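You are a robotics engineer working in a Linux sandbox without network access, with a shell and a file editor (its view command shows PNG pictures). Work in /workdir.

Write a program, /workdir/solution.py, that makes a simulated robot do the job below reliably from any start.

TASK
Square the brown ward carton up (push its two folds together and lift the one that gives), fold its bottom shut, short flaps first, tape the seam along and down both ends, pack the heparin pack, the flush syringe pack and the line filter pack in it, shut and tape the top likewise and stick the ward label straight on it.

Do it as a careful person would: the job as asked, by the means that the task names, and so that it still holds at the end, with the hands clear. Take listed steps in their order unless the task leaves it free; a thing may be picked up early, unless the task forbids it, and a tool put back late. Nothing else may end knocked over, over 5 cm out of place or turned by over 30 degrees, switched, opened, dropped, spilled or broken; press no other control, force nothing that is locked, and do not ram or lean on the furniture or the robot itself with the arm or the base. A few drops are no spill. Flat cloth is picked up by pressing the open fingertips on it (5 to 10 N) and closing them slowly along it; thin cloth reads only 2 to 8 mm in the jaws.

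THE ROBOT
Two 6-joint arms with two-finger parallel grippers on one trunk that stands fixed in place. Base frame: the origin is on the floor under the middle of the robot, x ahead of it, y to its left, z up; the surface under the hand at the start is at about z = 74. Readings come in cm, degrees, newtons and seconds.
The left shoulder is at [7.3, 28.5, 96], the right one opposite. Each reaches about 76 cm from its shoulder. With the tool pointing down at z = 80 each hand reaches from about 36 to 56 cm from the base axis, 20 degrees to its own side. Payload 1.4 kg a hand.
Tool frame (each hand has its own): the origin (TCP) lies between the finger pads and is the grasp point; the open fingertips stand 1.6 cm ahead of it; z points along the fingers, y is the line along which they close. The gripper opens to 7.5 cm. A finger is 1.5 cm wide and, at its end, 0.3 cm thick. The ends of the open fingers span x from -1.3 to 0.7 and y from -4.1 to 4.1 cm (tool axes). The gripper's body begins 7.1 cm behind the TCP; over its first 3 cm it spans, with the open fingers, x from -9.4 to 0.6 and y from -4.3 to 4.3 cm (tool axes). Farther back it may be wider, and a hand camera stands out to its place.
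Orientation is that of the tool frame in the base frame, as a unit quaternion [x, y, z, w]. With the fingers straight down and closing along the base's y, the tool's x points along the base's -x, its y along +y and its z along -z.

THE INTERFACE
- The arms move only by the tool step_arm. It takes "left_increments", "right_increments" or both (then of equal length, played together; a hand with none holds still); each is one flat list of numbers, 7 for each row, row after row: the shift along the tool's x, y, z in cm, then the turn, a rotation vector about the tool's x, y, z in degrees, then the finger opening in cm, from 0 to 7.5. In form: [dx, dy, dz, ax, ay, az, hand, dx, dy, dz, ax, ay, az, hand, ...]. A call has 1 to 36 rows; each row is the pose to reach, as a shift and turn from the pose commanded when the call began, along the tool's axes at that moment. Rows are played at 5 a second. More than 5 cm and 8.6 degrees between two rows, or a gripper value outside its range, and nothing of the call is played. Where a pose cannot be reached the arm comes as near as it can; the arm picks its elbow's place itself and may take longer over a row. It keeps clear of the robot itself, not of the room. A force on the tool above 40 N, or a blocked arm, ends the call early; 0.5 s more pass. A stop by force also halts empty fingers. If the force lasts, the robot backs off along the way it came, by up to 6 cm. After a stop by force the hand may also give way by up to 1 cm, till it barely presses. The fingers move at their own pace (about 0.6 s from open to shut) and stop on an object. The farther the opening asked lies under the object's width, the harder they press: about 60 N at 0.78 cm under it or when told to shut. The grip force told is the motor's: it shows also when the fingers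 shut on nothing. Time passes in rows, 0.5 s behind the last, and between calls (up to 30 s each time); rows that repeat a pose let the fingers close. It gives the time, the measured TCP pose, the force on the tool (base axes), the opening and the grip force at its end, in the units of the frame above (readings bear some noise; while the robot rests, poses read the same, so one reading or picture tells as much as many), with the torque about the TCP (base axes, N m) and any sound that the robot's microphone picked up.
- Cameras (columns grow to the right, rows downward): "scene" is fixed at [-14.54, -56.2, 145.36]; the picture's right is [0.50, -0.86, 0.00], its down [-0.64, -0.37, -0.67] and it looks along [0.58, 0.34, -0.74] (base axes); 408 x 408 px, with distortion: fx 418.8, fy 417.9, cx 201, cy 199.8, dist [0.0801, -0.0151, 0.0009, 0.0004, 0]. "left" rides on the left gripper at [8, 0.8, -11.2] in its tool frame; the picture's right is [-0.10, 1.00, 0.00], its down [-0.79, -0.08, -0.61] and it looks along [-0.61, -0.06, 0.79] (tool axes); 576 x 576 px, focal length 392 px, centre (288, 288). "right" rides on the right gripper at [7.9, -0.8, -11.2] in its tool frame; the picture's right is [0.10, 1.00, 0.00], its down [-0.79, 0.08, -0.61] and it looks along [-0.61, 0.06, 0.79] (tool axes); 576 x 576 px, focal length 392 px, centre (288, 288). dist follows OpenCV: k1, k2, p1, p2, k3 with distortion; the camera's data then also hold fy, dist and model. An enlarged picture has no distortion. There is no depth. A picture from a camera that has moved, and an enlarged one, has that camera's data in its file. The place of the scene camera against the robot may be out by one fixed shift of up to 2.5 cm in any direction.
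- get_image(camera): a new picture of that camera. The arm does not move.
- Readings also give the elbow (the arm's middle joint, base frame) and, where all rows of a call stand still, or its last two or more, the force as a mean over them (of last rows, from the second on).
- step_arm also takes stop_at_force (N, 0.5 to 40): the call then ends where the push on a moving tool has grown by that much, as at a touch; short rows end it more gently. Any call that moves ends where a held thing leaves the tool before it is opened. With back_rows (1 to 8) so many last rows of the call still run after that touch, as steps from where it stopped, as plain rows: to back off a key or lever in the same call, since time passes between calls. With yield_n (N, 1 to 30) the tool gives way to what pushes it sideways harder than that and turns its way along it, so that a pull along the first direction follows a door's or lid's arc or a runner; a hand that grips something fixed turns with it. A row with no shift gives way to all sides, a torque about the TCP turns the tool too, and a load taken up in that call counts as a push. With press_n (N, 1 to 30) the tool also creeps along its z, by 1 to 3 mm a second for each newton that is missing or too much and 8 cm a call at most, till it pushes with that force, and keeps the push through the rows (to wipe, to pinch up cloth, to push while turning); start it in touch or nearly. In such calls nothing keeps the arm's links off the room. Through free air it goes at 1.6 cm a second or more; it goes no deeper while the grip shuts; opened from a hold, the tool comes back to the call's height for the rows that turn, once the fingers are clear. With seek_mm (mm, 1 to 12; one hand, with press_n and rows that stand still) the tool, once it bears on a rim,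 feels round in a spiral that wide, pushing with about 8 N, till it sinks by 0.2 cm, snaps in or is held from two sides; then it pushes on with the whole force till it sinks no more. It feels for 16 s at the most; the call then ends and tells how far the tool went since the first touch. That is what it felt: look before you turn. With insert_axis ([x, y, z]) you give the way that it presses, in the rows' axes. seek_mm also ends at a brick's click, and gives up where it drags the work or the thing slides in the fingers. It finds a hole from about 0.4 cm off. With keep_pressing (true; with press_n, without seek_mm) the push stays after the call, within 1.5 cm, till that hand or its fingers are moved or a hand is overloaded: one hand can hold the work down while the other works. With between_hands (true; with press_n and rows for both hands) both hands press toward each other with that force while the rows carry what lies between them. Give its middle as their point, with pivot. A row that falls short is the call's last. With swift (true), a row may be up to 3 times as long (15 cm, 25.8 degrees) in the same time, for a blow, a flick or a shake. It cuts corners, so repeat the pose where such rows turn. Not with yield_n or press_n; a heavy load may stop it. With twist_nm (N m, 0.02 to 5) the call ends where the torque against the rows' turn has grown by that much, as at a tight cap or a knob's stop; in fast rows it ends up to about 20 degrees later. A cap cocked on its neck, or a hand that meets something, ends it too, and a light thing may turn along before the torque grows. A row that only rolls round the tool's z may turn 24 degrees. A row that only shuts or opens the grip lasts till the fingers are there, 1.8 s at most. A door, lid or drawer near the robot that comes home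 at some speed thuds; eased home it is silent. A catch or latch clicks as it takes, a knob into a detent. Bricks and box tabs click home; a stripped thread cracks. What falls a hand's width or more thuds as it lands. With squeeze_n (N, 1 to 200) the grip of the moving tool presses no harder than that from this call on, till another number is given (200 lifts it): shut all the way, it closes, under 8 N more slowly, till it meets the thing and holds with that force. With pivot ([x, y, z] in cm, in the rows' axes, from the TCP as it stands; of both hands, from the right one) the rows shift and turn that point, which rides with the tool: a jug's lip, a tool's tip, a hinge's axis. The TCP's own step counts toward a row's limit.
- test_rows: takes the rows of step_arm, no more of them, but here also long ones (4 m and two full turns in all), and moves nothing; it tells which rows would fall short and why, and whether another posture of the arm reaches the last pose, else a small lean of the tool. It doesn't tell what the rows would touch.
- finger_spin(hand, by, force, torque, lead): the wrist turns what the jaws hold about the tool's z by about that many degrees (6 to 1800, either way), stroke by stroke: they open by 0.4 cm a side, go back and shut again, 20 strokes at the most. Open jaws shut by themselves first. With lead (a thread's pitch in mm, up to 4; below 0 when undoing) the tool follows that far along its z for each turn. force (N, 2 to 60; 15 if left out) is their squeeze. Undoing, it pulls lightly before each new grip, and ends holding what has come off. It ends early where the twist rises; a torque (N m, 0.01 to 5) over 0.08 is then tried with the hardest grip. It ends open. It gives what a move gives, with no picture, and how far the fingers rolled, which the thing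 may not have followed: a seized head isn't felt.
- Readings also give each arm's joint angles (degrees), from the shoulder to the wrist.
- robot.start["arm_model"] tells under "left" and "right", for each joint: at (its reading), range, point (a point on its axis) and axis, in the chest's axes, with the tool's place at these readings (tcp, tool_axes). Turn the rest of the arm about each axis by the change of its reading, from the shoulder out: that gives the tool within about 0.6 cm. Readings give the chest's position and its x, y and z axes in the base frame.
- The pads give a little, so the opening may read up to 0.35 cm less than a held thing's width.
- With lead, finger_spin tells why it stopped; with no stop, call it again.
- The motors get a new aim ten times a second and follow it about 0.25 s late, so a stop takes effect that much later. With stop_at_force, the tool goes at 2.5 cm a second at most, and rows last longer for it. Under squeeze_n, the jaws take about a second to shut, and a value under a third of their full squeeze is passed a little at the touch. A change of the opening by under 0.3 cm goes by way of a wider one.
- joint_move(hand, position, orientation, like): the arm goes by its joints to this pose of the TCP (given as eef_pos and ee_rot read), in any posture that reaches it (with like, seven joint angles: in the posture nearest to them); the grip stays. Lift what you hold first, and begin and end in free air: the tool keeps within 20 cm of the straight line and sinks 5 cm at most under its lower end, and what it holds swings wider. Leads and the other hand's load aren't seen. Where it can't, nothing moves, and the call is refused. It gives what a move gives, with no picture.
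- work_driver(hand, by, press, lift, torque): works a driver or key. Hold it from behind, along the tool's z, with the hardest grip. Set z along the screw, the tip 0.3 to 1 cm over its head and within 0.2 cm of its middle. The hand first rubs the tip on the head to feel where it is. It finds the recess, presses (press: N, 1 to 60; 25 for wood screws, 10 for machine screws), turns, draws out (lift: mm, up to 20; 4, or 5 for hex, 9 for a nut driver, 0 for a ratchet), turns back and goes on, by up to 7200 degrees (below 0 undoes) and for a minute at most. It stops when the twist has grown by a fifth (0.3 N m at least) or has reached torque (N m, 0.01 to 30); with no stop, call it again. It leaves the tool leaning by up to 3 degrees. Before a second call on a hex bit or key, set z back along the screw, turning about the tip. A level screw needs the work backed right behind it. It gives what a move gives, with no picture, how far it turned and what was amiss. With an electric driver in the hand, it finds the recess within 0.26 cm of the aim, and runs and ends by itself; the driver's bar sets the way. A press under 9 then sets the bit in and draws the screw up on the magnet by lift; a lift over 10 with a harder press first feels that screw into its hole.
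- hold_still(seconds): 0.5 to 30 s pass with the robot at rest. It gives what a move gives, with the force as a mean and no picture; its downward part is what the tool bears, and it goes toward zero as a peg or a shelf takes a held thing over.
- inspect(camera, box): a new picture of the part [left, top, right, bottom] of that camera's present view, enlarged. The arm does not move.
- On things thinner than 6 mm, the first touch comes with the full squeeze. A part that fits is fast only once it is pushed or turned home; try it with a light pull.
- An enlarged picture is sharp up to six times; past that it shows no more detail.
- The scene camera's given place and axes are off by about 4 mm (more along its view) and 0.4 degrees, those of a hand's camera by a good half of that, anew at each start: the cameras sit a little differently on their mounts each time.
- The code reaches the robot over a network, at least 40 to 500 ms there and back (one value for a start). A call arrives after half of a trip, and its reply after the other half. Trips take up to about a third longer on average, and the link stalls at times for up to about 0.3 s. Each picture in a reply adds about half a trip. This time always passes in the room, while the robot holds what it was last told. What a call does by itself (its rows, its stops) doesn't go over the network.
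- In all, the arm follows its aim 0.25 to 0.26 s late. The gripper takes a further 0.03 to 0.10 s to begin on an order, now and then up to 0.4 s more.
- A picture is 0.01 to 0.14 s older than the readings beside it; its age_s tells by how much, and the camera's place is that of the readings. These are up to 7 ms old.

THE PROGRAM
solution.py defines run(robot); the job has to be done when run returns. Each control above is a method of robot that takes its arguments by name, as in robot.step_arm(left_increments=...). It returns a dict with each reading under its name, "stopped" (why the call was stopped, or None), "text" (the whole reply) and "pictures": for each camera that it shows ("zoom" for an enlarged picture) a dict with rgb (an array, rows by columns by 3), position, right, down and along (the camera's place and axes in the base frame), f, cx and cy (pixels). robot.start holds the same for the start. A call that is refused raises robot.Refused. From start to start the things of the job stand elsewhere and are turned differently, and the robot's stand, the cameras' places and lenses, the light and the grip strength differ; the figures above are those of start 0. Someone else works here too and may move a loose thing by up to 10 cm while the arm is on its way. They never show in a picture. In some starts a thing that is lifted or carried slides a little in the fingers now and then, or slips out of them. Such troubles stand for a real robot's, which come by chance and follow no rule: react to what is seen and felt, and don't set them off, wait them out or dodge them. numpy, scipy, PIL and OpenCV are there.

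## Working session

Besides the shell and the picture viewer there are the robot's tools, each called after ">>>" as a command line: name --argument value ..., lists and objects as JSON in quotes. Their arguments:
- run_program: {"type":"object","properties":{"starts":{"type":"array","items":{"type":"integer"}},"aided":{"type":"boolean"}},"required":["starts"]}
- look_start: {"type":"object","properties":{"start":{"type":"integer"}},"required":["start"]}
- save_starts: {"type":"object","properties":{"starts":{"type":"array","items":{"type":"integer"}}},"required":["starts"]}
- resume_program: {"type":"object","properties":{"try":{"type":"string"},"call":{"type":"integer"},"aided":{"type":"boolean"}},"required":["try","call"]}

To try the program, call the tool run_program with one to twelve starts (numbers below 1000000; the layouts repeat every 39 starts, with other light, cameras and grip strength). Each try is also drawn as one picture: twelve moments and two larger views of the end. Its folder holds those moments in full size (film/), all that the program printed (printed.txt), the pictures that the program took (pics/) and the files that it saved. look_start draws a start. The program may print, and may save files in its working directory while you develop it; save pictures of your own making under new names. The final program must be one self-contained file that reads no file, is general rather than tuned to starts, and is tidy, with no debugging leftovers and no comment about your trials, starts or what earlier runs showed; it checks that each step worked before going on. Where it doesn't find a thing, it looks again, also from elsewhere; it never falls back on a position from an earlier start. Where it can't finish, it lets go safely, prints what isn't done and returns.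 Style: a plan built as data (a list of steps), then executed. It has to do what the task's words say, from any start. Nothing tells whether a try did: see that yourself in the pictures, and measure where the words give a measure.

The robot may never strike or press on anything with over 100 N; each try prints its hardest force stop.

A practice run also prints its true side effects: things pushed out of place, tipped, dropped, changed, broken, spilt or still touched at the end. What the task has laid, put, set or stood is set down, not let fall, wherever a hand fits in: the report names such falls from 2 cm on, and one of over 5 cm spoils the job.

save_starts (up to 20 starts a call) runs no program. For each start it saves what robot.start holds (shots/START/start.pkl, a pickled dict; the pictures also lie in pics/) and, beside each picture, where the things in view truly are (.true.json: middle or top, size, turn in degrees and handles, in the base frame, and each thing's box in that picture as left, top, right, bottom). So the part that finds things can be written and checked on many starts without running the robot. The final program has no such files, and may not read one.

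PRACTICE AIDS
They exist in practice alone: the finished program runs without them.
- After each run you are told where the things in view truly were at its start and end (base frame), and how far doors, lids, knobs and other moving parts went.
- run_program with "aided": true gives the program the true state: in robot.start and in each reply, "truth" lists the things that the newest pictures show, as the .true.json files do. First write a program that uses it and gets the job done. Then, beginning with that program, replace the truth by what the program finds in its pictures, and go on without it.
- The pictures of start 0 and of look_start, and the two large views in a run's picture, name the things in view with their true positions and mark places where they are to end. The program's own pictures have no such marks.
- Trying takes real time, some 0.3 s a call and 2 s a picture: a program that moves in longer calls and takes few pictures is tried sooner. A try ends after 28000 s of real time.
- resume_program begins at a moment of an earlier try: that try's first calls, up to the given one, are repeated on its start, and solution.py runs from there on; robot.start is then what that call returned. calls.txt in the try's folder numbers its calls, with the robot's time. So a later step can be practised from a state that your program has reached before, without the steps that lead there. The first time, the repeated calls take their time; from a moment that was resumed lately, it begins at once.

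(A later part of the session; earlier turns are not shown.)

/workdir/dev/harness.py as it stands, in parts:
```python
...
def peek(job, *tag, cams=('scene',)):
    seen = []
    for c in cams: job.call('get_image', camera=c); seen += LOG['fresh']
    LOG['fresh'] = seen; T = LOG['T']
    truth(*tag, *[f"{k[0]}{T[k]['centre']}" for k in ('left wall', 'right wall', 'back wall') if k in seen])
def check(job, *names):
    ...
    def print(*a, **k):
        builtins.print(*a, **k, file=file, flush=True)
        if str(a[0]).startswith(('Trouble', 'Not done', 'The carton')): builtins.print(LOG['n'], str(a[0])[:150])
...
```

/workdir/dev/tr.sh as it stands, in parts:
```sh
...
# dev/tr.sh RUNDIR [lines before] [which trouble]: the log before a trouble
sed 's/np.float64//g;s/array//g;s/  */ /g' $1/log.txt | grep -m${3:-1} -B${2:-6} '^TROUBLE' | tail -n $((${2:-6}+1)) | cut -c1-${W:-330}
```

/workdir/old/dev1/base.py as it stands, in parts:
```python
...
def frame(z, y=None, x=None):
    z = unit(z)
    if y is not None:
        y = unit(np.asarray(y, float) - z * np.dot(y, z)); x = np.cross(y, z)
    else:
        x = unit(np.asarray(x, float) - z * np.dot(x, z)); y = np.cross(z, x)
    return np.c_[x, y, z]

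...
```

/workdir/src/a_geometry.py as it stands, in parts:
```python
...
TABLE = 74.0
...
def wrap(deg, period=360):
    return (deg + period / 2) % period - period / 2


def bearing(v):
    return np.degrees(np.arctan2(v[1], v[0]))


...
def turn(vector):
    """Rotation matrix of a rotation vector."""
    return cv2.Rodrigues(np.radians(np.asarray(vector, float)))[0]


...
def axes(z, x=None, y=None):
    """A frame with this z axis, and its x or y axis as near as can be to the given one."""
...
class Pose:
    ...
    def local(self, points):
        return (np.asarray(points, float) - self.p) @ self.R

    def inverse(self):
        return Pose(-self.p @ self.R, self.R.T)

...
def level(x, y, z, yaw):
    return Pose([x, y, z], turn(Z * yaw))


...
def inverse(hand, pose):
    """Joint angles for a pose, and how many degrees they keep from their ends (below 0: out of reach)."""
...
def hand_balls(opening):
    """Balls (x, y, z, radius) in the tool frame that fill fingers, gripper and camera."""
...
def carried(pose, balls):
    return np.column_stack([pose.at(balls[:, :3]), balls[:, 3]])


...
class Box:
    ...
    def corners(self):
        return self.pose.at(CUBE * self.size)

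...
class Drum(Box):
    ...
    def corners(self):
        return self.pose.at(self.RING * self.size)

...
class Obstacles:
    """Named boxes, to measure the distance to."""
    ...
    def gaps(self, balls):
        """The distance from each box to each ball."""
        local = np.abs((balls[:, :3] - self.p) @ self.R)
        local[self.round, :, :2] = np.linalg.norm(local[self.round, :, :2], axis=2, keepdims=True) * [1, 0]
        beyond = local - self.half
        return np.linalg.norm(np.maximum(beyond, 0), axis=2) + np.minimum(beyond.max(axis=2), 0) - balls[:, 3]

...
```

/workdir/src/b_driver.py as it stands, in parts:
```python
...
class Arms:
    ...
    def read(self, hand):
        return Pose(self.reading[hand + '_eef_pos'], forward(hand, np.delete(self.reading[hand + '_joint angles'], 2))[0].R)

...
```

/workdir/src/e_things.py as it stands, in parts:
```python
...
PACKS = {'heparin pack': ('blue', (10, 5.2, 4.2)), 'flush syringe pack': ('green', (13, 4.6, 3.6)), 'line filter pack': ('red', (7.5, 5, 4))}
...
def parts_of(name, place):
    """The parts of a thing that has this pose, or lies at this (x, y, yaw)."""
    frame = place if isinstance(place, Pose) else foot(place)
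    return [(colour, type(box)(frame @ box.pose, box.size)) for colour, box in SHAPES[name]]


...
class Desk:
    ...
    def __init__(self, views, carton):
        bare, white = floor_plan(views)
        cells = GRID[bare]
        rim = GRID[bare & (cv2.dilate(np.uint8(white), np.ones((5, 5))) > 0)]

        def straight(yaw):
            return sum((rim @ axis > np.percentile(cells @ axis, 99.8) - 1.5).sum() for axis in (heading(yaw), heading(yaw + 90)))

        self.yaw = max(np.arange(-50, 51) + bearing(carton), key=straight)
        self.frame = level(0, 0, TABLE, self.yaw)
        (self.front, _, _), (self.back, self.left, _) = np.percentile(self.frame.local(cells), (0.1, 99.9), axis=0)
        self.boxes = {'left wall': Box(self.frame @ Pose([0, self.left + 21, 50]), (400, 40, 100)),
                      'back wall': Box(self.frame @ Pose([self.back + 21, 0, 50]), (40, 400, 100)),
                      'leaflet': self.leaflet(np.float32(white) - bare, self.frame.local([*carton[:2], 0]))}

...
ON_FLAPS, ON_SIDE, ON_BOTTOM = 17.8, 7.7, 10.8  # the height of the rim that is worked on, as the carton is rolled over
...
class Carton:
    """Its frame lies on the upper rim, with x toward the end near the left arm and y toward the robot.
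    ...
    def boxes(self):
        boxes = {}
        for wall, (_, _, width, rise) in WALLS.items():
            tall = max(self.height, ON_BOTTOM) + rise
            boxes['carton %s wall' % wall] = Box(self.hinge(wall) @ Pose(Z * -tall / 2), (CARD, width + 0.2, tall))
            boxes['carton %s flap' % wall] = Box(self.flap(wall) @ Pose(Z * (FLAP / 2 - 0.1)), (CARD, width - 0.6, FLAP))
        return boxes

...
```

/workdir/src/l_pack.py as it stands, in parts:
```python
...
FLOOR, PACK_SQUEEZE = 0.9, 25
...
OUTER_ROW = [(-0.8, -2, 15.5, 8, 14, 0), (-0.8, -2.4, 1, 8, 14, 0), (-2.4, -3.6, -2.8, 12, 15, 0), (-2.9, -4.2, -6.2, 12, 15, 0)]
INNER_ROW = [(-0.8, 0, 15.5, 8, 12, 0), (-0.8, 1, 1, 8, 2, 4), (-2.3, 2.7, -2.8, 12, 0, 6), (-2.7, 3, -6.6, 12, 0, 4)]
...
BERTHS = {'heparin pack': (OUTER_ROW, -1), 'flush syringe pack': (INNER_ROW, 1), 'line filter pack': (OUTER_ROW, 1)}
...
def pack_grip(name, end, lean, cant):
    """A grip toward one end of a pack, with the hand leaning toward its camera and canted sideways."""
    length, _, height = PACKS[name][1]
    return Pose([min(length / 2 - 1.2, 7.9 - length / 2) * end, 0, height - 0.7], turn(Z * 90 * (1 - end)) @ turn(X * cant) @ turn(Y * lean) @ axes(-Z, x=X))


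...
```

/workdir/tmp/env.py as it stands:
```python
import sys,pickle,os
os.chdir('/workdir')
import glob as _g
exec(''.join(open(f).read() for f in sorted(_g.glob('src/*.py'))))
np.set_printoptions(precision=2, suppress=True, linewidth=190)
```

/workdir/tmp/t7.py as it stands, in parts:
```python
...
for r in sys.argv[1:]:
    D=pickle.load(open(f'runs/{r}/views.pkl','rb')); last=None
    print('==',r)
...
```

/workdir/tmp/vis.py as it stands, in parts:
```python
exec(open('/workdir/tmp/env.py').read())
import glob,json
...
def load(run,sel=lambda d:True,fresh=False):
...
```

```bash
cd /workdir && cat src/l_pack.py; for s in 28 32 26; do echo == $s; grep -v "head pan" runs/094_start$s/log.txt | sed -n '/== 7 /,/== 10 /p' | sed 's/np.float64//g;s/array//g;s/  */ /g' | grep -v "^ carton" | cut -c1-210; done
```

```text
# ---------------------------------------------------------------- packing

FLOOR, PACK_SQUEEZE = 0.9, 25
# The hand's way down into the carton, in its frame: x (toward the camera), y, z, the hand's lean toward its camera and toward the robot, its turn.
OUTER_ROW = [(-0.8, -2, 15.5, 8, 14, 0), (-0.8, -2.4, 1, 8, 14, 0), (-2.4, -3.6, -2.8, 12, 15, 0), (-2.9, -4.2, -6.2, 12, 15, 0)]
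INNER_ROW = [(-0.8, 0, 15.5, 8, 12, 0), (-0.8, 1, 1, 8, 2, 4), (-2.3, 2.7, -2.8, 12, 0, 6), (-2.7, 3, -6.6, 12, 0, 4)]
# For each pack: that way, and toward which end of the carton the camera stands out.
BERTHS = {'heparin pack': (OUTER_ROW, -1), 'flush syringe pack': (INNER_ROW, 1), 'line filter pack': (OUTER_ROW, 1)}
PACK_GRIPS = [(abs(lean - 12) * 0.02 + abs(cant) * 0.025, (end, lean, cant)) for end in (1, -1) for lean in (4, 12, 20) for cant in (-10, 0, 10)]


def pack_grip(name, end, lean, cant):
    """A grip toward one end of a pack, with the hand leaning toward its camera and canted sideways."""
    length, _, height = PACKS[name][1]
    return Pose([min(length / 2 - 1.2, 7.9 - length / 2) * end, 0, height - 0.7], turn(Z * 90 * (1 - end)) @ turn(X * cant) @ turn(Y * lean) @ axes(-Z, x=X))


class Packer(Carrier):
    def choose_pack_site(self):
        """The carton is drawn in toward the right arm, which can then reach down into it, and the packs find room behind it."""
        fixed = Obstacles({**TRUNK, **self.things}, ('carton',))

        def cost(place):
            body = carried(foot(place), BODY)
            room = min(fixed.nearest(np.vstack([body, carried(foot(place), TURN_ROOM)]))[0], self.desk.margin(body[:, :3]).min() + 2)
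            left, right = np.hypot(*(foot(place).at(X * 11) - shoulder('left'))[:2]), np.hypot(*(foot(place).p - shoulder('right'))[:2])
            return max(0, 1 - room) * 2 + max(0, left - 58) * 0.8 + abs(right - 30.5) * 0.3 + abs(place[2] - 100) * 0.05

        self.pack_site = min((self.turn_site + shift for shift in product(range(-10, 3), range(-8, 5), (-12, -6, 0, 6))), key=cost)
        print('   pack site', self.pack_site, round(cost(self.pack_site), 1))  #dev

    def best_grip(self, name, frame):
        """The best grip on a pack, and the room it leaves; none for which the elbow would have to sink toward the carton."""
        grips = [(cost, choice) for cost, choice in PACK_GRIPS if inverse('right', frame @ pack_grip(name, *choice))[0][1] < 67]
        return self.best('right', grips, lambda choice: self.grip_keys(frame, pack_grip(name, *choice)),
                         opening=OPEN, skip=(name, 'table'), other=self.resting('left'), apart=3, enough=1.5)[1:3]

    def fetch_pack(self, name):
        if name == self.dropped:
            self.locate(name, 'right')
        for _ in range(6):
            self.shift_until(name, lambda frame, slack: self.best_grip(name, frame)[1] > 0.5 + 0.7 * slack)
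            self.rest('left')
            (end, lean, cant), _ = self.best_grip(name, foot(self.places[name]))
            grip = pack_grip(name, end, lean, cant)
            print('   grip', name, self.places[name], end, lean, cant, round(_, 1))  #dev
            lift = foot(self.places[name]).R @ pack_grip(name, end, lean, 0).R[:, 2] * -5
            if self.hover(name, grip, OPEN) and self.take(name, grip, OPEN, PACKS[name][1][1], lift, PACK_SQUEEZE):
                self.hold, self.lying = pack_grip(name, 1, lean, 0), self.lying + Z * 90 * (1 - end)
                self.load['right'] = carried(self.hold.inverse(), BALLS[name])
                return
        raise Trouble('the %s could not be taken' % name)

    def way_in(self, name):
        keys, end = BERTHS[name]
        keys = [self.carton.frame @ Pose([x * end, y, z], turn(X * -cant) @ turn(Z * (90 * (1 - end) + yaw)) @ turn(Y * lean) @ axes(-Z, x=X))
                for x, y, z, lean, cant, yaw in keys]
        return keys[:1] + [one.toward(two, (k + 1) / count) for one, two, count in zip(keys, keys[1:], (7, 3, 7)) for k in range(count)]

    def carton_stays(self):
        """The left hand looks whether the carton still stands where it was."""
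        fit = self.fit_carton(self.watch('left', self.carton.frame.at(0, 0, -1), 44, 55), self.carton, 2)
        return fit.count > 40 and fit.match > 0.75 and np.linalg.norm((fit.values - self.carton.values)[:3] / (1, 1, 4)) < 1.3

    def lower(self, name):
        """Takes the pack down into the carton step by step and lets it go there. False, if the hand was held up on the way."""
        way = self.way_in(name)
        sink = TABLE + FLOOR - parts_of(name, way[-1] @ self.hold.inverse())[0][1].corners()[:, 2].min()
        way, lag = way[:-7] + [pose + Z * sink * (k + 1) / 7 for k, pose in enumerate(way[-7:])], 0
        self.settle('right')
        for k, pose in enumerate(way):
            try:
                self.move('right', pose, speed=0.7)
            except Trouble:
                break
            if k in (7, 10, 17): print(' ', k, self.carton.frame.R.T @ (self.pose('right').p - pose.p), end='')  #dev
            lag, before = self.pose('right').p[2] - pose.p[2], lag
            if lag > 0.9 or lag > before + 0.3 and k > len(way) - 5:
                break
        arrived = not self.holds() or self.pose('right').p[2] < way[-1].p[2] + 1.6
        print(' lowered', k, round(lag, 2), arrived)  #dev
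        if arrived:
            insist(self.grip, 'right', PACKS[name][1][1] + 1.2)
            self.release()
        insist(self.move, 'right', self.command['right'] @ Pose(Z * -2.5), *[pose for pose in way[::-1] if pose.p[2] > way[k].p[2] + 2.5], speed=2)
        return arrived

    def lies_packed(self, name):
        """Whether the carton shows something pale inside, away from the packs that went in before this one."""
        self.travel('right', self.way_in(name)[0])
        view, = self.look('right')
        spots = np.array([(x, y, -6.2) for x in np.arange(-9.5, 10) for y in np.arange(-6, 7)])
        for earlier in list(PACKS)[:list(PACKS).index(name)]:
            keys, end = BERTHS[earlier]
            middle = (keys[-1][0] - pack_grip(earlier, 1, 12, 0).p[0]) * end, keys[-1][1]
            spots = spots[(abs(spots[:, :2] - middle) > np.divide(PACKS[earlier][1][:2], 2) + 1).any(axis=1)]
        pixels = view.project(self.carton.frame.at(spots))[None]
        area = (sample(view.colour['pale'] * view.open, pixels) > 0.5).sum()
        print('   packed', area, {k: (self.carton.frame.local(t['centre']).round(1), round(wrap(t['yaw'] - self.carton.frame.yaw, 180)), t['tilt']) for k, t in LOG['T'].items() if k == name})  #dev
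        return area > 15

    def pack(self, name):
        if name == self.dropped and self.lies_packed(name):
            self.put(name, None)
            return
        if self.held != name:
            self.straighten('pack_site')
            self.fetch_pack(name)
        for just_seen in (False, True, True):
            self.arrive('right', self.way_in(name)[0])
            self.keep_hold()
            if (just_seen or self.carton_stays()) and self.lower(name):
                break
            self.find_carton()
            if np.linalg.norm((self.carton.values[:3] - self.pack_site) / (1, 1, 2)) > 6:
                raise Trouble('the carton has left its site')
        else:
            raise Trouble('the %s does not go down into the carton' % name)
        if not self.lies_packed(name):
            self.put(name, (*self.carton.values[:2], 0))
            self.dropped = name
            raise Trouble('the %s is not to be seen in the carton' % name)
== 28
== 7 choose_pack_site #318 0s cpu 67 
#323 carried l[34.0, -18.6, 79.5] r[37.5, -40.7, 79.5] b[28.2, -31.2, 79.5] [43.3, -28.1, 79.5] -81.0 90 bbf=90 btf=1 fbf=90 lbf=90 lw=87 rbf=90 rtf=1 rw=87
 slide heparin pack left [62.33 2.8 ] [47.33 11.8 ] 0 room 3.8
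 touch 0.2 0.13 1 touch 0.5 0.24 6 touch 0.8 0.31 7 grip heparin pack [47.31 11.96 62.86] -1 20 10 2.6
 take heparin pack 0.0
 7 [0.09 0.13 0.14] 10 [-0.32 0.22 0.1 ] 17 [-0.21 0.23 0.12] lowered 17 0.12 True
 packed 46 {'heparin pack': (([ 5.1, -3.1, -8. ]), -3, 0)}
== 8 pack #392 108s cpu 77 
 slide flush syringe pack right [ 56.61 -15.7 ] [46.11 9.8 ] 0 room 1.9
 touch 0.2 0.02 1 touch 0.5 0.11 3 grip flush syringe pack [46.61 9.75 31.33] -1 20 -10 1.7
 take flush syringe pack -0.05
 7 [0.07 0.04 0.06] 10 [ 0.09 -0.36 0.1 ] 17 [ 0.09 -0.19 0.06] lowered 17 0.06 True
 packed 62 {'flush syringe pack': (([-3.1, 4.1, -8.3]), 0, 0)}
== 9 pack #456 95s cpu 87 
 grip line filter pack [ 49.32 -1.27 132.95] 1 12 -10 3.3
 take line filter pack 0.28
 7 [-0.04 -0. -0.09] 10 [ 0.02 -0.13 -0.13] 17 [-0.11 0.09 -0.19] lowered 17 -0.19 True
 packed 28 {'line filter pack': (([-4.9, -3.5, -8.1]), 0, 0)}
== 10 pack #505 62s cpu 91 
== 32
== 7 choose_pack_site #408 1s cpu 86 
#413 carried l[34.1, -14.2, 79.5] r[39.0, -36.1, 79.5] b[29.1, -26.9, 79.5] [44.0, -23.4, 79.5] -78.0 90 bbf=90 btf=1 fbf=90 lbf=90 lw=89 rbf=90 rtf=1 rw=89
 grip heparin pack [ 58.12 -18.94 -38.36] -1 12 -10 1.0
 take heparin pack 0.25
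 7 [-0.21 0.14 0.13] 10 [-0.3 0.14 0.13] 17 [-0.25 0.17 0.08] lowered 17 0.08 True
 packed 42 {'heparin pack': (([ 5.7, -5.3, -8. ]), -2, 0)}
== 8 pack #452 74s cpu 91 
 slide flush syringe pack right [ 63.28 -12.62] [ 60.28 -12.62] 0 room 1.7
 touch 0.2 0.13 5 touch 0.5 0.2 3 grip flush syringe pack [ 60.46 -12.59 -25.56] -1 20 -10 4.5
 take flush syringe pack 0.0
 7 [-0.07 0.12 0.24] 10 [ 0.1 -0.08 0.2 ] 17 [-0.07 -0.01 0.21] lowered 17 0.21 True
 packed 68 {'flush syringe pack': (([-3. , 2.6, -8.3]), 1, 3)}
== 9 pack #500 68s cpu 95 
 slide line filter pack right [ 64.33 -35.93] [ 62.83 -38.93] 0 room 1.8
 touch 0.2 0.2 2 touch 0.5 0.24 7 touch 0.8 0.33 10 slide line filter pack right [ 63.39 -38.37] [ 61.89 -38.37] 0 room 2.2
 touch 0.2 0.1 0 touch 0.5 0.23 7 touch 0.8 0.3 5 grip line filter pack [ 61.79 -38.03 -3.64] -1 20 -10 2.0
 take line filter pack 0.31
 7 [ 0.02 -0.18 0.14] 10 [0.68 0.09 0.16] lowered 17 0.69 True
 packed 36 {'line filter pack': (([-4.1, -4.4, -6.2]), 3, 38)}
== 10 pack #562 80s cpu 101 
== 26
== 7 choose_pack_site #307 0s cpu 65 
#312 carried l[33.6, -14.4, 79.5] r[37.3, -36.5, 79.5] b[27.9, -27.0, 79.5] [43.0, -23.9, 79.5] -80.0 90 bbf=90 btf=1 fbf=90 lbf=90 lw=88 rbf=90 rtf=1 rw=88
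 slide heparin pack left [56.27 10.69] [50.27 7.69] 0 room 4.3
 touch 0.2 0.2 0 touch 0.5 0.4 3 touch 0.8 0.49 6 grip heparin pack [51.23 7.72 -3.26] -1 20 -10 1.8
 take heparin pack 0.0
 7 [0.02 0.27 0.16] 10 [0.06 0.26 0.15] 17 [0. 0.25 0.04] lowered 17 0.04 True
 packed 47 {'heparin pack': (([ 3.9, -4.2, -8. ]), -7, 0)}
== 8 pack #364 80s cpu 71 
 slide flush syringe pack left [67.04 3.31] [ 59.54 -10.19] 0 room 2.8
 touch 0.2 0.19 1 touch 0.5 0.46 1 touch 0.8 0.55 1 touch 1.1 0.62 3 grip flush syringe pack [ 59.68 -10.43 69.17] -1 20 10 2.5
 take flush syringe pack -0.01
 7 [-0.06 0.06 0.08] 10 [ 0.07 -0.12 0.06] 17 [-0.01 -0.09 0.15] lowered 17 0.15 True
 packed 70 {'flush syringe pack': (([-4. , 3.6, -8.3]), 2, 3)}
== 9 pack #413 66s cpu 75 
 grip line filter pack [ 52.23 -1.61 130.81] 1 12 -10 3.3
 take line filter pack 0.06
Trouble while trying to pack the line filter pack: stopped in row 8 (right hand): the held thing left the tool; the commanded pose is now the measured one
TROUBLE 422 Slip ['pack:2237', 'arrive:599', 'travel:596', 'play:377']
 packed 9 {'line filter pack': (([ 21.8, -20.3, -8.8]), 28, 0)}
 slide line filter pack left [52.02 0.99] [52.02 -0.51] 0 room 3.3
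 touch 0.2 0.18 6 touch 0.5 0.24 7 touch 0.8 0.29 11 grip line filter pack [ 52.24 -0.61 126.36] 1 12 -10 3.2
 take line filter pack 0.34
 7 [0.12 0.14 0.02] 10 [0.39 0.25 0.29] lowered 17 0.67 True
 packed 37 {'line filter pack': (([-5.8, -4.2, -6.2]), 11, 37)}
== 10 pack #482 90s cpu 82 
```

```bash
cd /workdir && cat > tmp/t8.py <<'E'
exec(open('/workdir/tmp/env.py').read())
import glob
for r in sorted(glob.glob('runs/09[234]_start*')):
    try: D=pickle.load(open(r+'/views.pkl','rb'))
    except Exception: continue
    D=[d for d in D if d['step']=='pack']
    if not D: continue
    out=[]
    for name in PACKS:
        for d in D:
            T=d['T']; t=T.get(name)
            if name in d['fresh'] and 'left wall' in T and 'right wall' in T:
                a,b=np.array(T['left wall']['centre']),np.array(T['right wall']['centre']); B=level(*(a+b)[:2]/2,TABLE,bearing(a-b)); p=B.local(t['centre'])
                if abs(p[0])<10 and abs(p[1])<7 and p[2]<8: out.append(f"{p[0]:5.1f} {p[1]:5.1f} {p[2]:3.1f} y{wrap(t['yaw']-B.yaw,180):4.0f} t{t['tilt']:3d}"); break
        else: out.append(' '*26)
    g=[l.split(']')[1].split()[:3] for l in open(r+'/log.txt') for l in [l[l.find('grip '):]] if l.startswith('grip ') and ']' in l]
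    print(r[5:].ljust(12),' | '.join(out),' '.join('/'.join(x) for x in g))
E
python3 tmp/t8.py
```

```text
092_start1     5.6  -3.7 2.8 y   1 t  0 |  -3.1   2.1 2.5 y   3 t  3 |  -4.5  -3.4 2.7 y   1 t  0 -1/12/0 -1/12/0 -1/20/0 -1/20/-10
092_start10    5.0  -4.0 2.8 y  -1 t  0 |  -3.2   2.0 2.5 y   5 t  3 |  -5.2  -3.6 2.7 y   1 t  0 -1/12/-10 -1/20/10 -1/20/10 1/20/-10
092_start2     5.9  -3.8 2.8 y   0 t  0 |  -3.2   2.0 2.5 y   6 t  3 |  -4.1  -4.3 2.7 y   4 t  0 -1/12/-10 -1/20/10 -1/20/0
092_start22    4.5  -3.5 2.8 y  -2 t  0 |  -2.6   1.9 2.5 y   6 t  0 |  -4.8  -3.8 4.5 y   9 t 36 -1/20/10 -1/20/10 -1/20/10
092_start3     4.5  -3.9 2.8 y  -4 t  0 |  -4.2   2.2 2.5 y   2 t  0 |                            -1/20/0 -1/12/-10 -1/12/0
092_start4     5.3  -3.8 2.8 y  -2 t  0 |  -2.8   2.0 2.5 y   4 t  0 |  -5.3  -3.6 2.7 y   1 t  0 -1/12/0 -1/20/0 1/20/-10
092_start6     5.9  -3.9 2.8 y  -1 t  0 |  -3.3   2.2 2.5 y   0 t  3 |                            -1/12/0 -1/20/-10 -1/20/-10 -1/20/-10 -1/20/0 -1/20/-10
092_start7     4.9  -3.7 2.8 y  -4 t  0 |  -2.5   2.1 2.5 y   3 t  0 |  -6.2  -3.9 2.7 y   3 t  0 -1/20/-10 -1/20/0 -1/4/10
092_start9     5.5  -3.8 2.8 y  -3 t  0 |  -3.2   2.1 2.5 y   5 t  3 |  -4.8  -3.5 2.7 y  -2 t  0 -1/20/0 -1/20/10 -1/12/-10
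093_start11    5.4  -3.5 2.8 y   1 t  0 |  -2.8   1.9 2.5 y   7 t  0 |  -4.1  -4.0 4.5 y   9 t 35 -1/12/0 -1/20/10 -1/20/10
093_start12    5.0  -3.6 2.8 y   1 t  0 |  -2.6   2.1 2.5 y   4 t  0 |  -3.9  -3.7 2.7 y   0 t  0 -1/12/10 -1/20/0 -1/12/10
093_start14    6.0  -3.7 2.8 y   5 t  0 |  -2.7   2.0 2.5 y   6 t  0 |  -3.2  -3.8 2.7 y   3 t  5 -1/20/10 -1/4/0 -1/20/10 -1/20/-10
093_start15    5.0  -3.7 2.8 y  -4 t  0 |  -2.8   1.8 2.5 y   9 t  0 |  -4.4  -4.2 4.5 y  10 t 35 -1/12/-10 -1/20/10 -1/20/10
093_start16    4.8  -3.7 2.8 y  -4 t  0 |  -3.1   1.7 2.5 y   8 t  0 |  -5.3  -3.9 2.7 y  -1 t  0 -1/20/0 -1/20/10 -1/20/-10
093_start17    5.9  -3.9 2.8 y  -1 t  0 |  -3.0   1.8 2.5 y   5 t  3 |  -3.8  -4.2 2.7 y   3 t  0 1/4/-10 -1/20/10 -1/20/0
093_start18    3.6  -3.9 2.8 y   1 t  4 |  -3.9   2.0 2.5 y   9 t  0 |  -5.1  -3.6 4.5 y   7 t 35 -1/20/-10 -1/20/-10 -1/12/-10 -1/12/0 -1/12/10
093_start19    5.7  -4.0 2.8 y  -2 t  0 |  -3.4   2.0 2.5 y   3 t  3 |  -4.4  -3.8 2.7 y  -2 t  0 -1/12/10 -1/20/-10 1/12/-10
093_start20    5.5  -3.8 2.8 y   1 t  0 |  -2.9   2.0 2.5 y   4 t  0 |  -5.0  -4.0 2.7 y   2 t  0 1/12/0 -1/20/-10 -1/12/0
094_start25    5.2  -3.9 2.8 y  -0 t  0 |  -2.9   1.8 2.5 y   8 t  0 |  -4.5  -3.7 2.7 y  -1 t  0 -1/12/0 -1/20/10 -1/4/-10
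094_start26    4.5  -3.9 2.8 y  -5 t  0 |  -3.1   1.9 2.5 y   7 t  3 |  -4.7  -4.2 4.6 y  13 t 37 -1/20/-10 -1/20/10 1/12/-10 1/12/-10
094_start28    5.2  -3.5 2.8 y  -1 t  0 |  -2.9   1.8 2.5 y   5 t  0 |  -4.4  -4.0 2.7 y   3 t  0 -1/20/10 -1/20/-10 1/12/-10
094_start29    5.2  -3.5 2.8 y  -1 t  0 |  -2.9   1.7 2.5 y   8 t  0 |  -4.5  -3.9 2.7 y   2 t  0 1/12/0 -1/20/10 -1/12/-10
094_start32    5.3  -3.9 2.8 y  -2 t  0 |  -3.0   1.9 2.5 y   5 t  3 |  -3.6  -3.7 4.6 y   4 t 38 -1/12/-10 -1/20/-10 -1/20/-10
094_start33    5.8  -4.1 2.9 y   0 t  0 |  -2.9   1.9 2.5 y   5 t  0 |  -3.7  -4.3 2.7 y   3 t  0 -1/4/10 -1/20/10 -1/20/10
094_start34    5.3  -3.6 2.8 y   0 t  0 |  -3.5   2.0 2.5 y   8 t  3 |  -5.5  -3.8 2.7 y  -3 t  0 -1/12/0 1/12/-10 -1/12/0 1/20/-10
```

```bash
cd /workdir && cat > tmp/t8.py <<'E'
exec(open('/workdir/tmp/env.py').read())
C=Carton([0,0,0,0,0,0,0,0],ON_BOTTOM); W=Obstacles(C.boxes())
def P(end,x,y,z,lean,cant,yaw): return C.frame @ Pose([x * end, y, z], turn(X * -cant) @ turn(Z * (90 * (1 - end) + yaw)) @ turn(Y * lean) @ axes(-Z, x=X))
def rep(name,keys,glean=12):
    end=BERTHS[name][1]; w=PACKS[name][1][1]
    for k in keys:
        p=P(end,*k); out=[]
        for o in (w,w+1.2):
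            B=carried(p,hand_balls(o)); G=W.gaps(B); a,b=np.unravel_index(G.argmin(),G.shape); out.append(f'{G.min():.1f} {W.names[a][7:]} b{b}')
        c=C.frame.local(parts_of(name,p@pack_grip(name,1,glean,0).inverse())[0][1].corners())
        print(name[:4],k,out,'x',(c[:,0]*end).min().round(1),(c[:,0]*end).max().round(1),'y',c[:,1].min().round(1),c[:,1].max().round(1),'low',(c[:,2].min()+ON_BOTTOM-FLOOR).round(1),'mid',(c[:,2].mean()+ON_BOTTOM-FLOOR-PACKS[name][1][2]/2).round(1))
rep('heparin pack',OUTER_ROW[1:]); rep('heparin pack',OUTER_ROW[3:],20); rep('flush syringe pack',INNER_ROW[1:]);rep('flush syringe pack',INNER_ROW[3:],20); rep('line filter pack',OUTER_ROW[1:])
print()
for lean in (12,16,20):
    rep('line filter pack',[(x,-3.6,-2.4,lean,15,0) for x in (-3,-3.6)]+[(x,-4.2,z,lean,15,0) for x in (-3.5,-4.1) for z in (-6.2,-6.8)],12)
E
python3 tmp/t8.py | sed 's/np.float64//g'
```

```text
hepa (-0.8, -2.4, 1, 8, 14, 0) ['1.5 outer flap b13', '0.9 outer flap b13'] x -8.7 1.5 y -5.9 0.3 low 6.3 mid 7.2
hepa (-2.4, -3.6, -2.8, 12, 15, 0) ['0.2 far flap b32', '-0.2 outer flap b13'] x -10.3 -0.3 y -7.0 -0.9 low 3.0 mid 3.6
hepa (-2.9, -4.2, -6.2, 12, 15, 0) ['-0.2 outer wall b13', '-0.8 outer wall b13'] x -10.8 -0.8 y -7.6 -1.5 low -0.4 mid 0.2
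hepa (-2.9, -4.2, -6.2, 12, 15, 0) ['-0.2 outer wall b13', '-0.8 outer wall b13'] x -10.8 -0.3 y -7.9 -1.4 low -1.4 mid -0.1
flus (-0.8, 1, 1, 8, 2, 4) ['1.5 far flap b17', '1.2 inner flap b19'] x -8.9 4.6 y -1.9 3.7 low 7.4 mid 7.9
flus (-2.3, 2.7, -2.8, 12, 0, 6) ['0.1 inner flap b26', '-0.2 inner flap b19'] x -10.4 3.0 y -0.4 5.5 low 4.2 mid 4.2
flus (-2.7, 3, -6.6, 12, 0, 4) ['-0.1 inner flap b26', '-0.6 inner wall b19'] x -10.7 2.5 y 0.2 5.7 low 0.4 mid 0.4
flus (-2.7, 3, -6.6, 12, 0, 4) ['-0.1 inner flap b26', '-0.6 inner wall b19'] x -10.8 2.9 y 0.2 5.7 low -0.7 mid 0.2
line (-0.8, -2.4, 1, 8, 14, 0) ['1.5 far flap b17', '1.0 outer flap b12'] x -7.1 0.6 y -5.7 0.2 low 6.7 mid 7.5
line (-2.4, -3.6, -2.8, 12, 15, 0) ['0.2 near flap b32', '-0.1 outer flap b12'] x -8.7 -1.2 y -6.9 -1.0 low 3.3 mid 3.8
line (-2.9, -4.2, -6.2, 12, 15, 0) ['-0.1 outer wall b12', '-0.7 outer wall b12'] x -9.2 -1.7 y -7.5 -1.6 low -0.1 mid 0.4

line (-3, -3.6, -2.4, 12, 15, 0) ['-0.1 far flap b17', '-0.1 far flap b17'] x -9.3 -1.8 y -6.9 -1.0 low 3.7 mid 4.2
line (-3.6, -3.6, -2.4, 12, 15, 0) ['-0.7 far flap b17', '-0.7 far flap b17'] x -9.9 -2.4 y -6.9 -1.0 low 3.7 mid 4.2
line (-3.5, -4.2, -6.2, 12, 15, 0) ['-0.6 far flap b17', '-0.7 outer wall b12'] x -9.8 -2.3 y -7.5 -1.6 low -0.1 mid 0.4
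line (-3.5, -4.2, -6.8, 12, 15, 0) ['-0.6 far wall b17', '-0.7 outer wall b12'] x -9.8 -2.3 y -7.5 -1.6 low -0.7 mid -0.2
line (-4.1, -4.2, -6.2, 12, 15, 0) ['-0.8 far flap b20', '-0.8 far flap b20'] x -10.4 -2.9 y -7.5 -1.6 low -0.1 mid 0.4
line (-4.1, -4.2, -6.8, 12, 15, 0) ['-0.8 far flap b20', '-0.8 far flap b20'] x -10.4 -2.9 y -7.5 -1.6 low -0.7 mid -0.2
line (-3, -3.6, -2.4, 16, 15, 0) ['0.2 near flap b32', '-0.0 outer flap b12'] x -9.5 -1.8 y -6.9 -0.9 low 3.6 mid 4.4
line (-3.6, -3.6, -2.4, 16, 15, 0) ['-0.2 far flap b17', '-0.2 far flap b17'] x -10.1 -2.4 y -6.9 -0.9 low 3.6 mid 4.4
line (-3.5, -4.2, -6.2, 16, 15, 0) ['-0.1 far flap b17', '-0.6 outer wall b12'] x -10.0 -2.3 y -7.5 -1.5 low -0.2 mid 0.6
line (-3.5, -4.2, -6.8, 16, 15, 0) ['-0.1 far flap b17', '-0.6 outer wall b12'] x -10.0 -2.3 y -7.5 -1.5 low -0.8 mid 0.0
line (-4.1, -4.2, -6.2, 16, 15, 0) ['-0.7 far flap b17', '-0.7 far flap b17'] x -10.6 -2.9 y -7.5 -1.5 low -0.2 mid 0.6
line (-4.1, -4.2, -6.8, 16, 15, 0) ['-0.7 far flap b17', '-0.7 far flap b17'] x -10.6 -2.9 y -7.5 -1.5 low -0.8 mid 0.0
line (-3, -3.6, -2.4, 20, 15, 0) ['-0.5 near flap b32', '-0.5 near flap b32'] x -9.7 -1.7 y -6.9 -0.8 low 3.5 mid 4.6
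line (-3.6, -3.6, -2.4, 20, 15, 0) ['0.1 near flap b32', '0.0 outer flap b12'] x -10.3 -2.3 y -6.9 -0.8 low 3.5 mid 4.6
line (-3.5, -4.2, -6.2, 20, 15, 0) ['-0.0 outer wall b12', '-0.6 outer wall b12'] x -10.2 -2.2 y -7.5 -1.4 low -0.3 mid 0.8
line (-3.5, -4.2, -6.8, 20, 15, 0) ['-0.0 outer wall b12', '-0.6 outer wall b12'] x -10.2 -2.2 y -7.5 -1.4 low -0.9 mid 0.2
line (-4.1, -4.2, -6.2, 20, 15, 0) ['-0.1 far flap b17', '-0.6 outer wall b12'] x -10.8 -2.8 y -7.5 -1.4 low -0.3 mid 0.8
line (-4.1, -4.2, -6.8, 20, 15, 0) ['-0.1 far flap b17', '-0.6 outer wall b12'] x -10.8 -2.8 y -7.5 -1.4 low -0.9 mid 0.2
```

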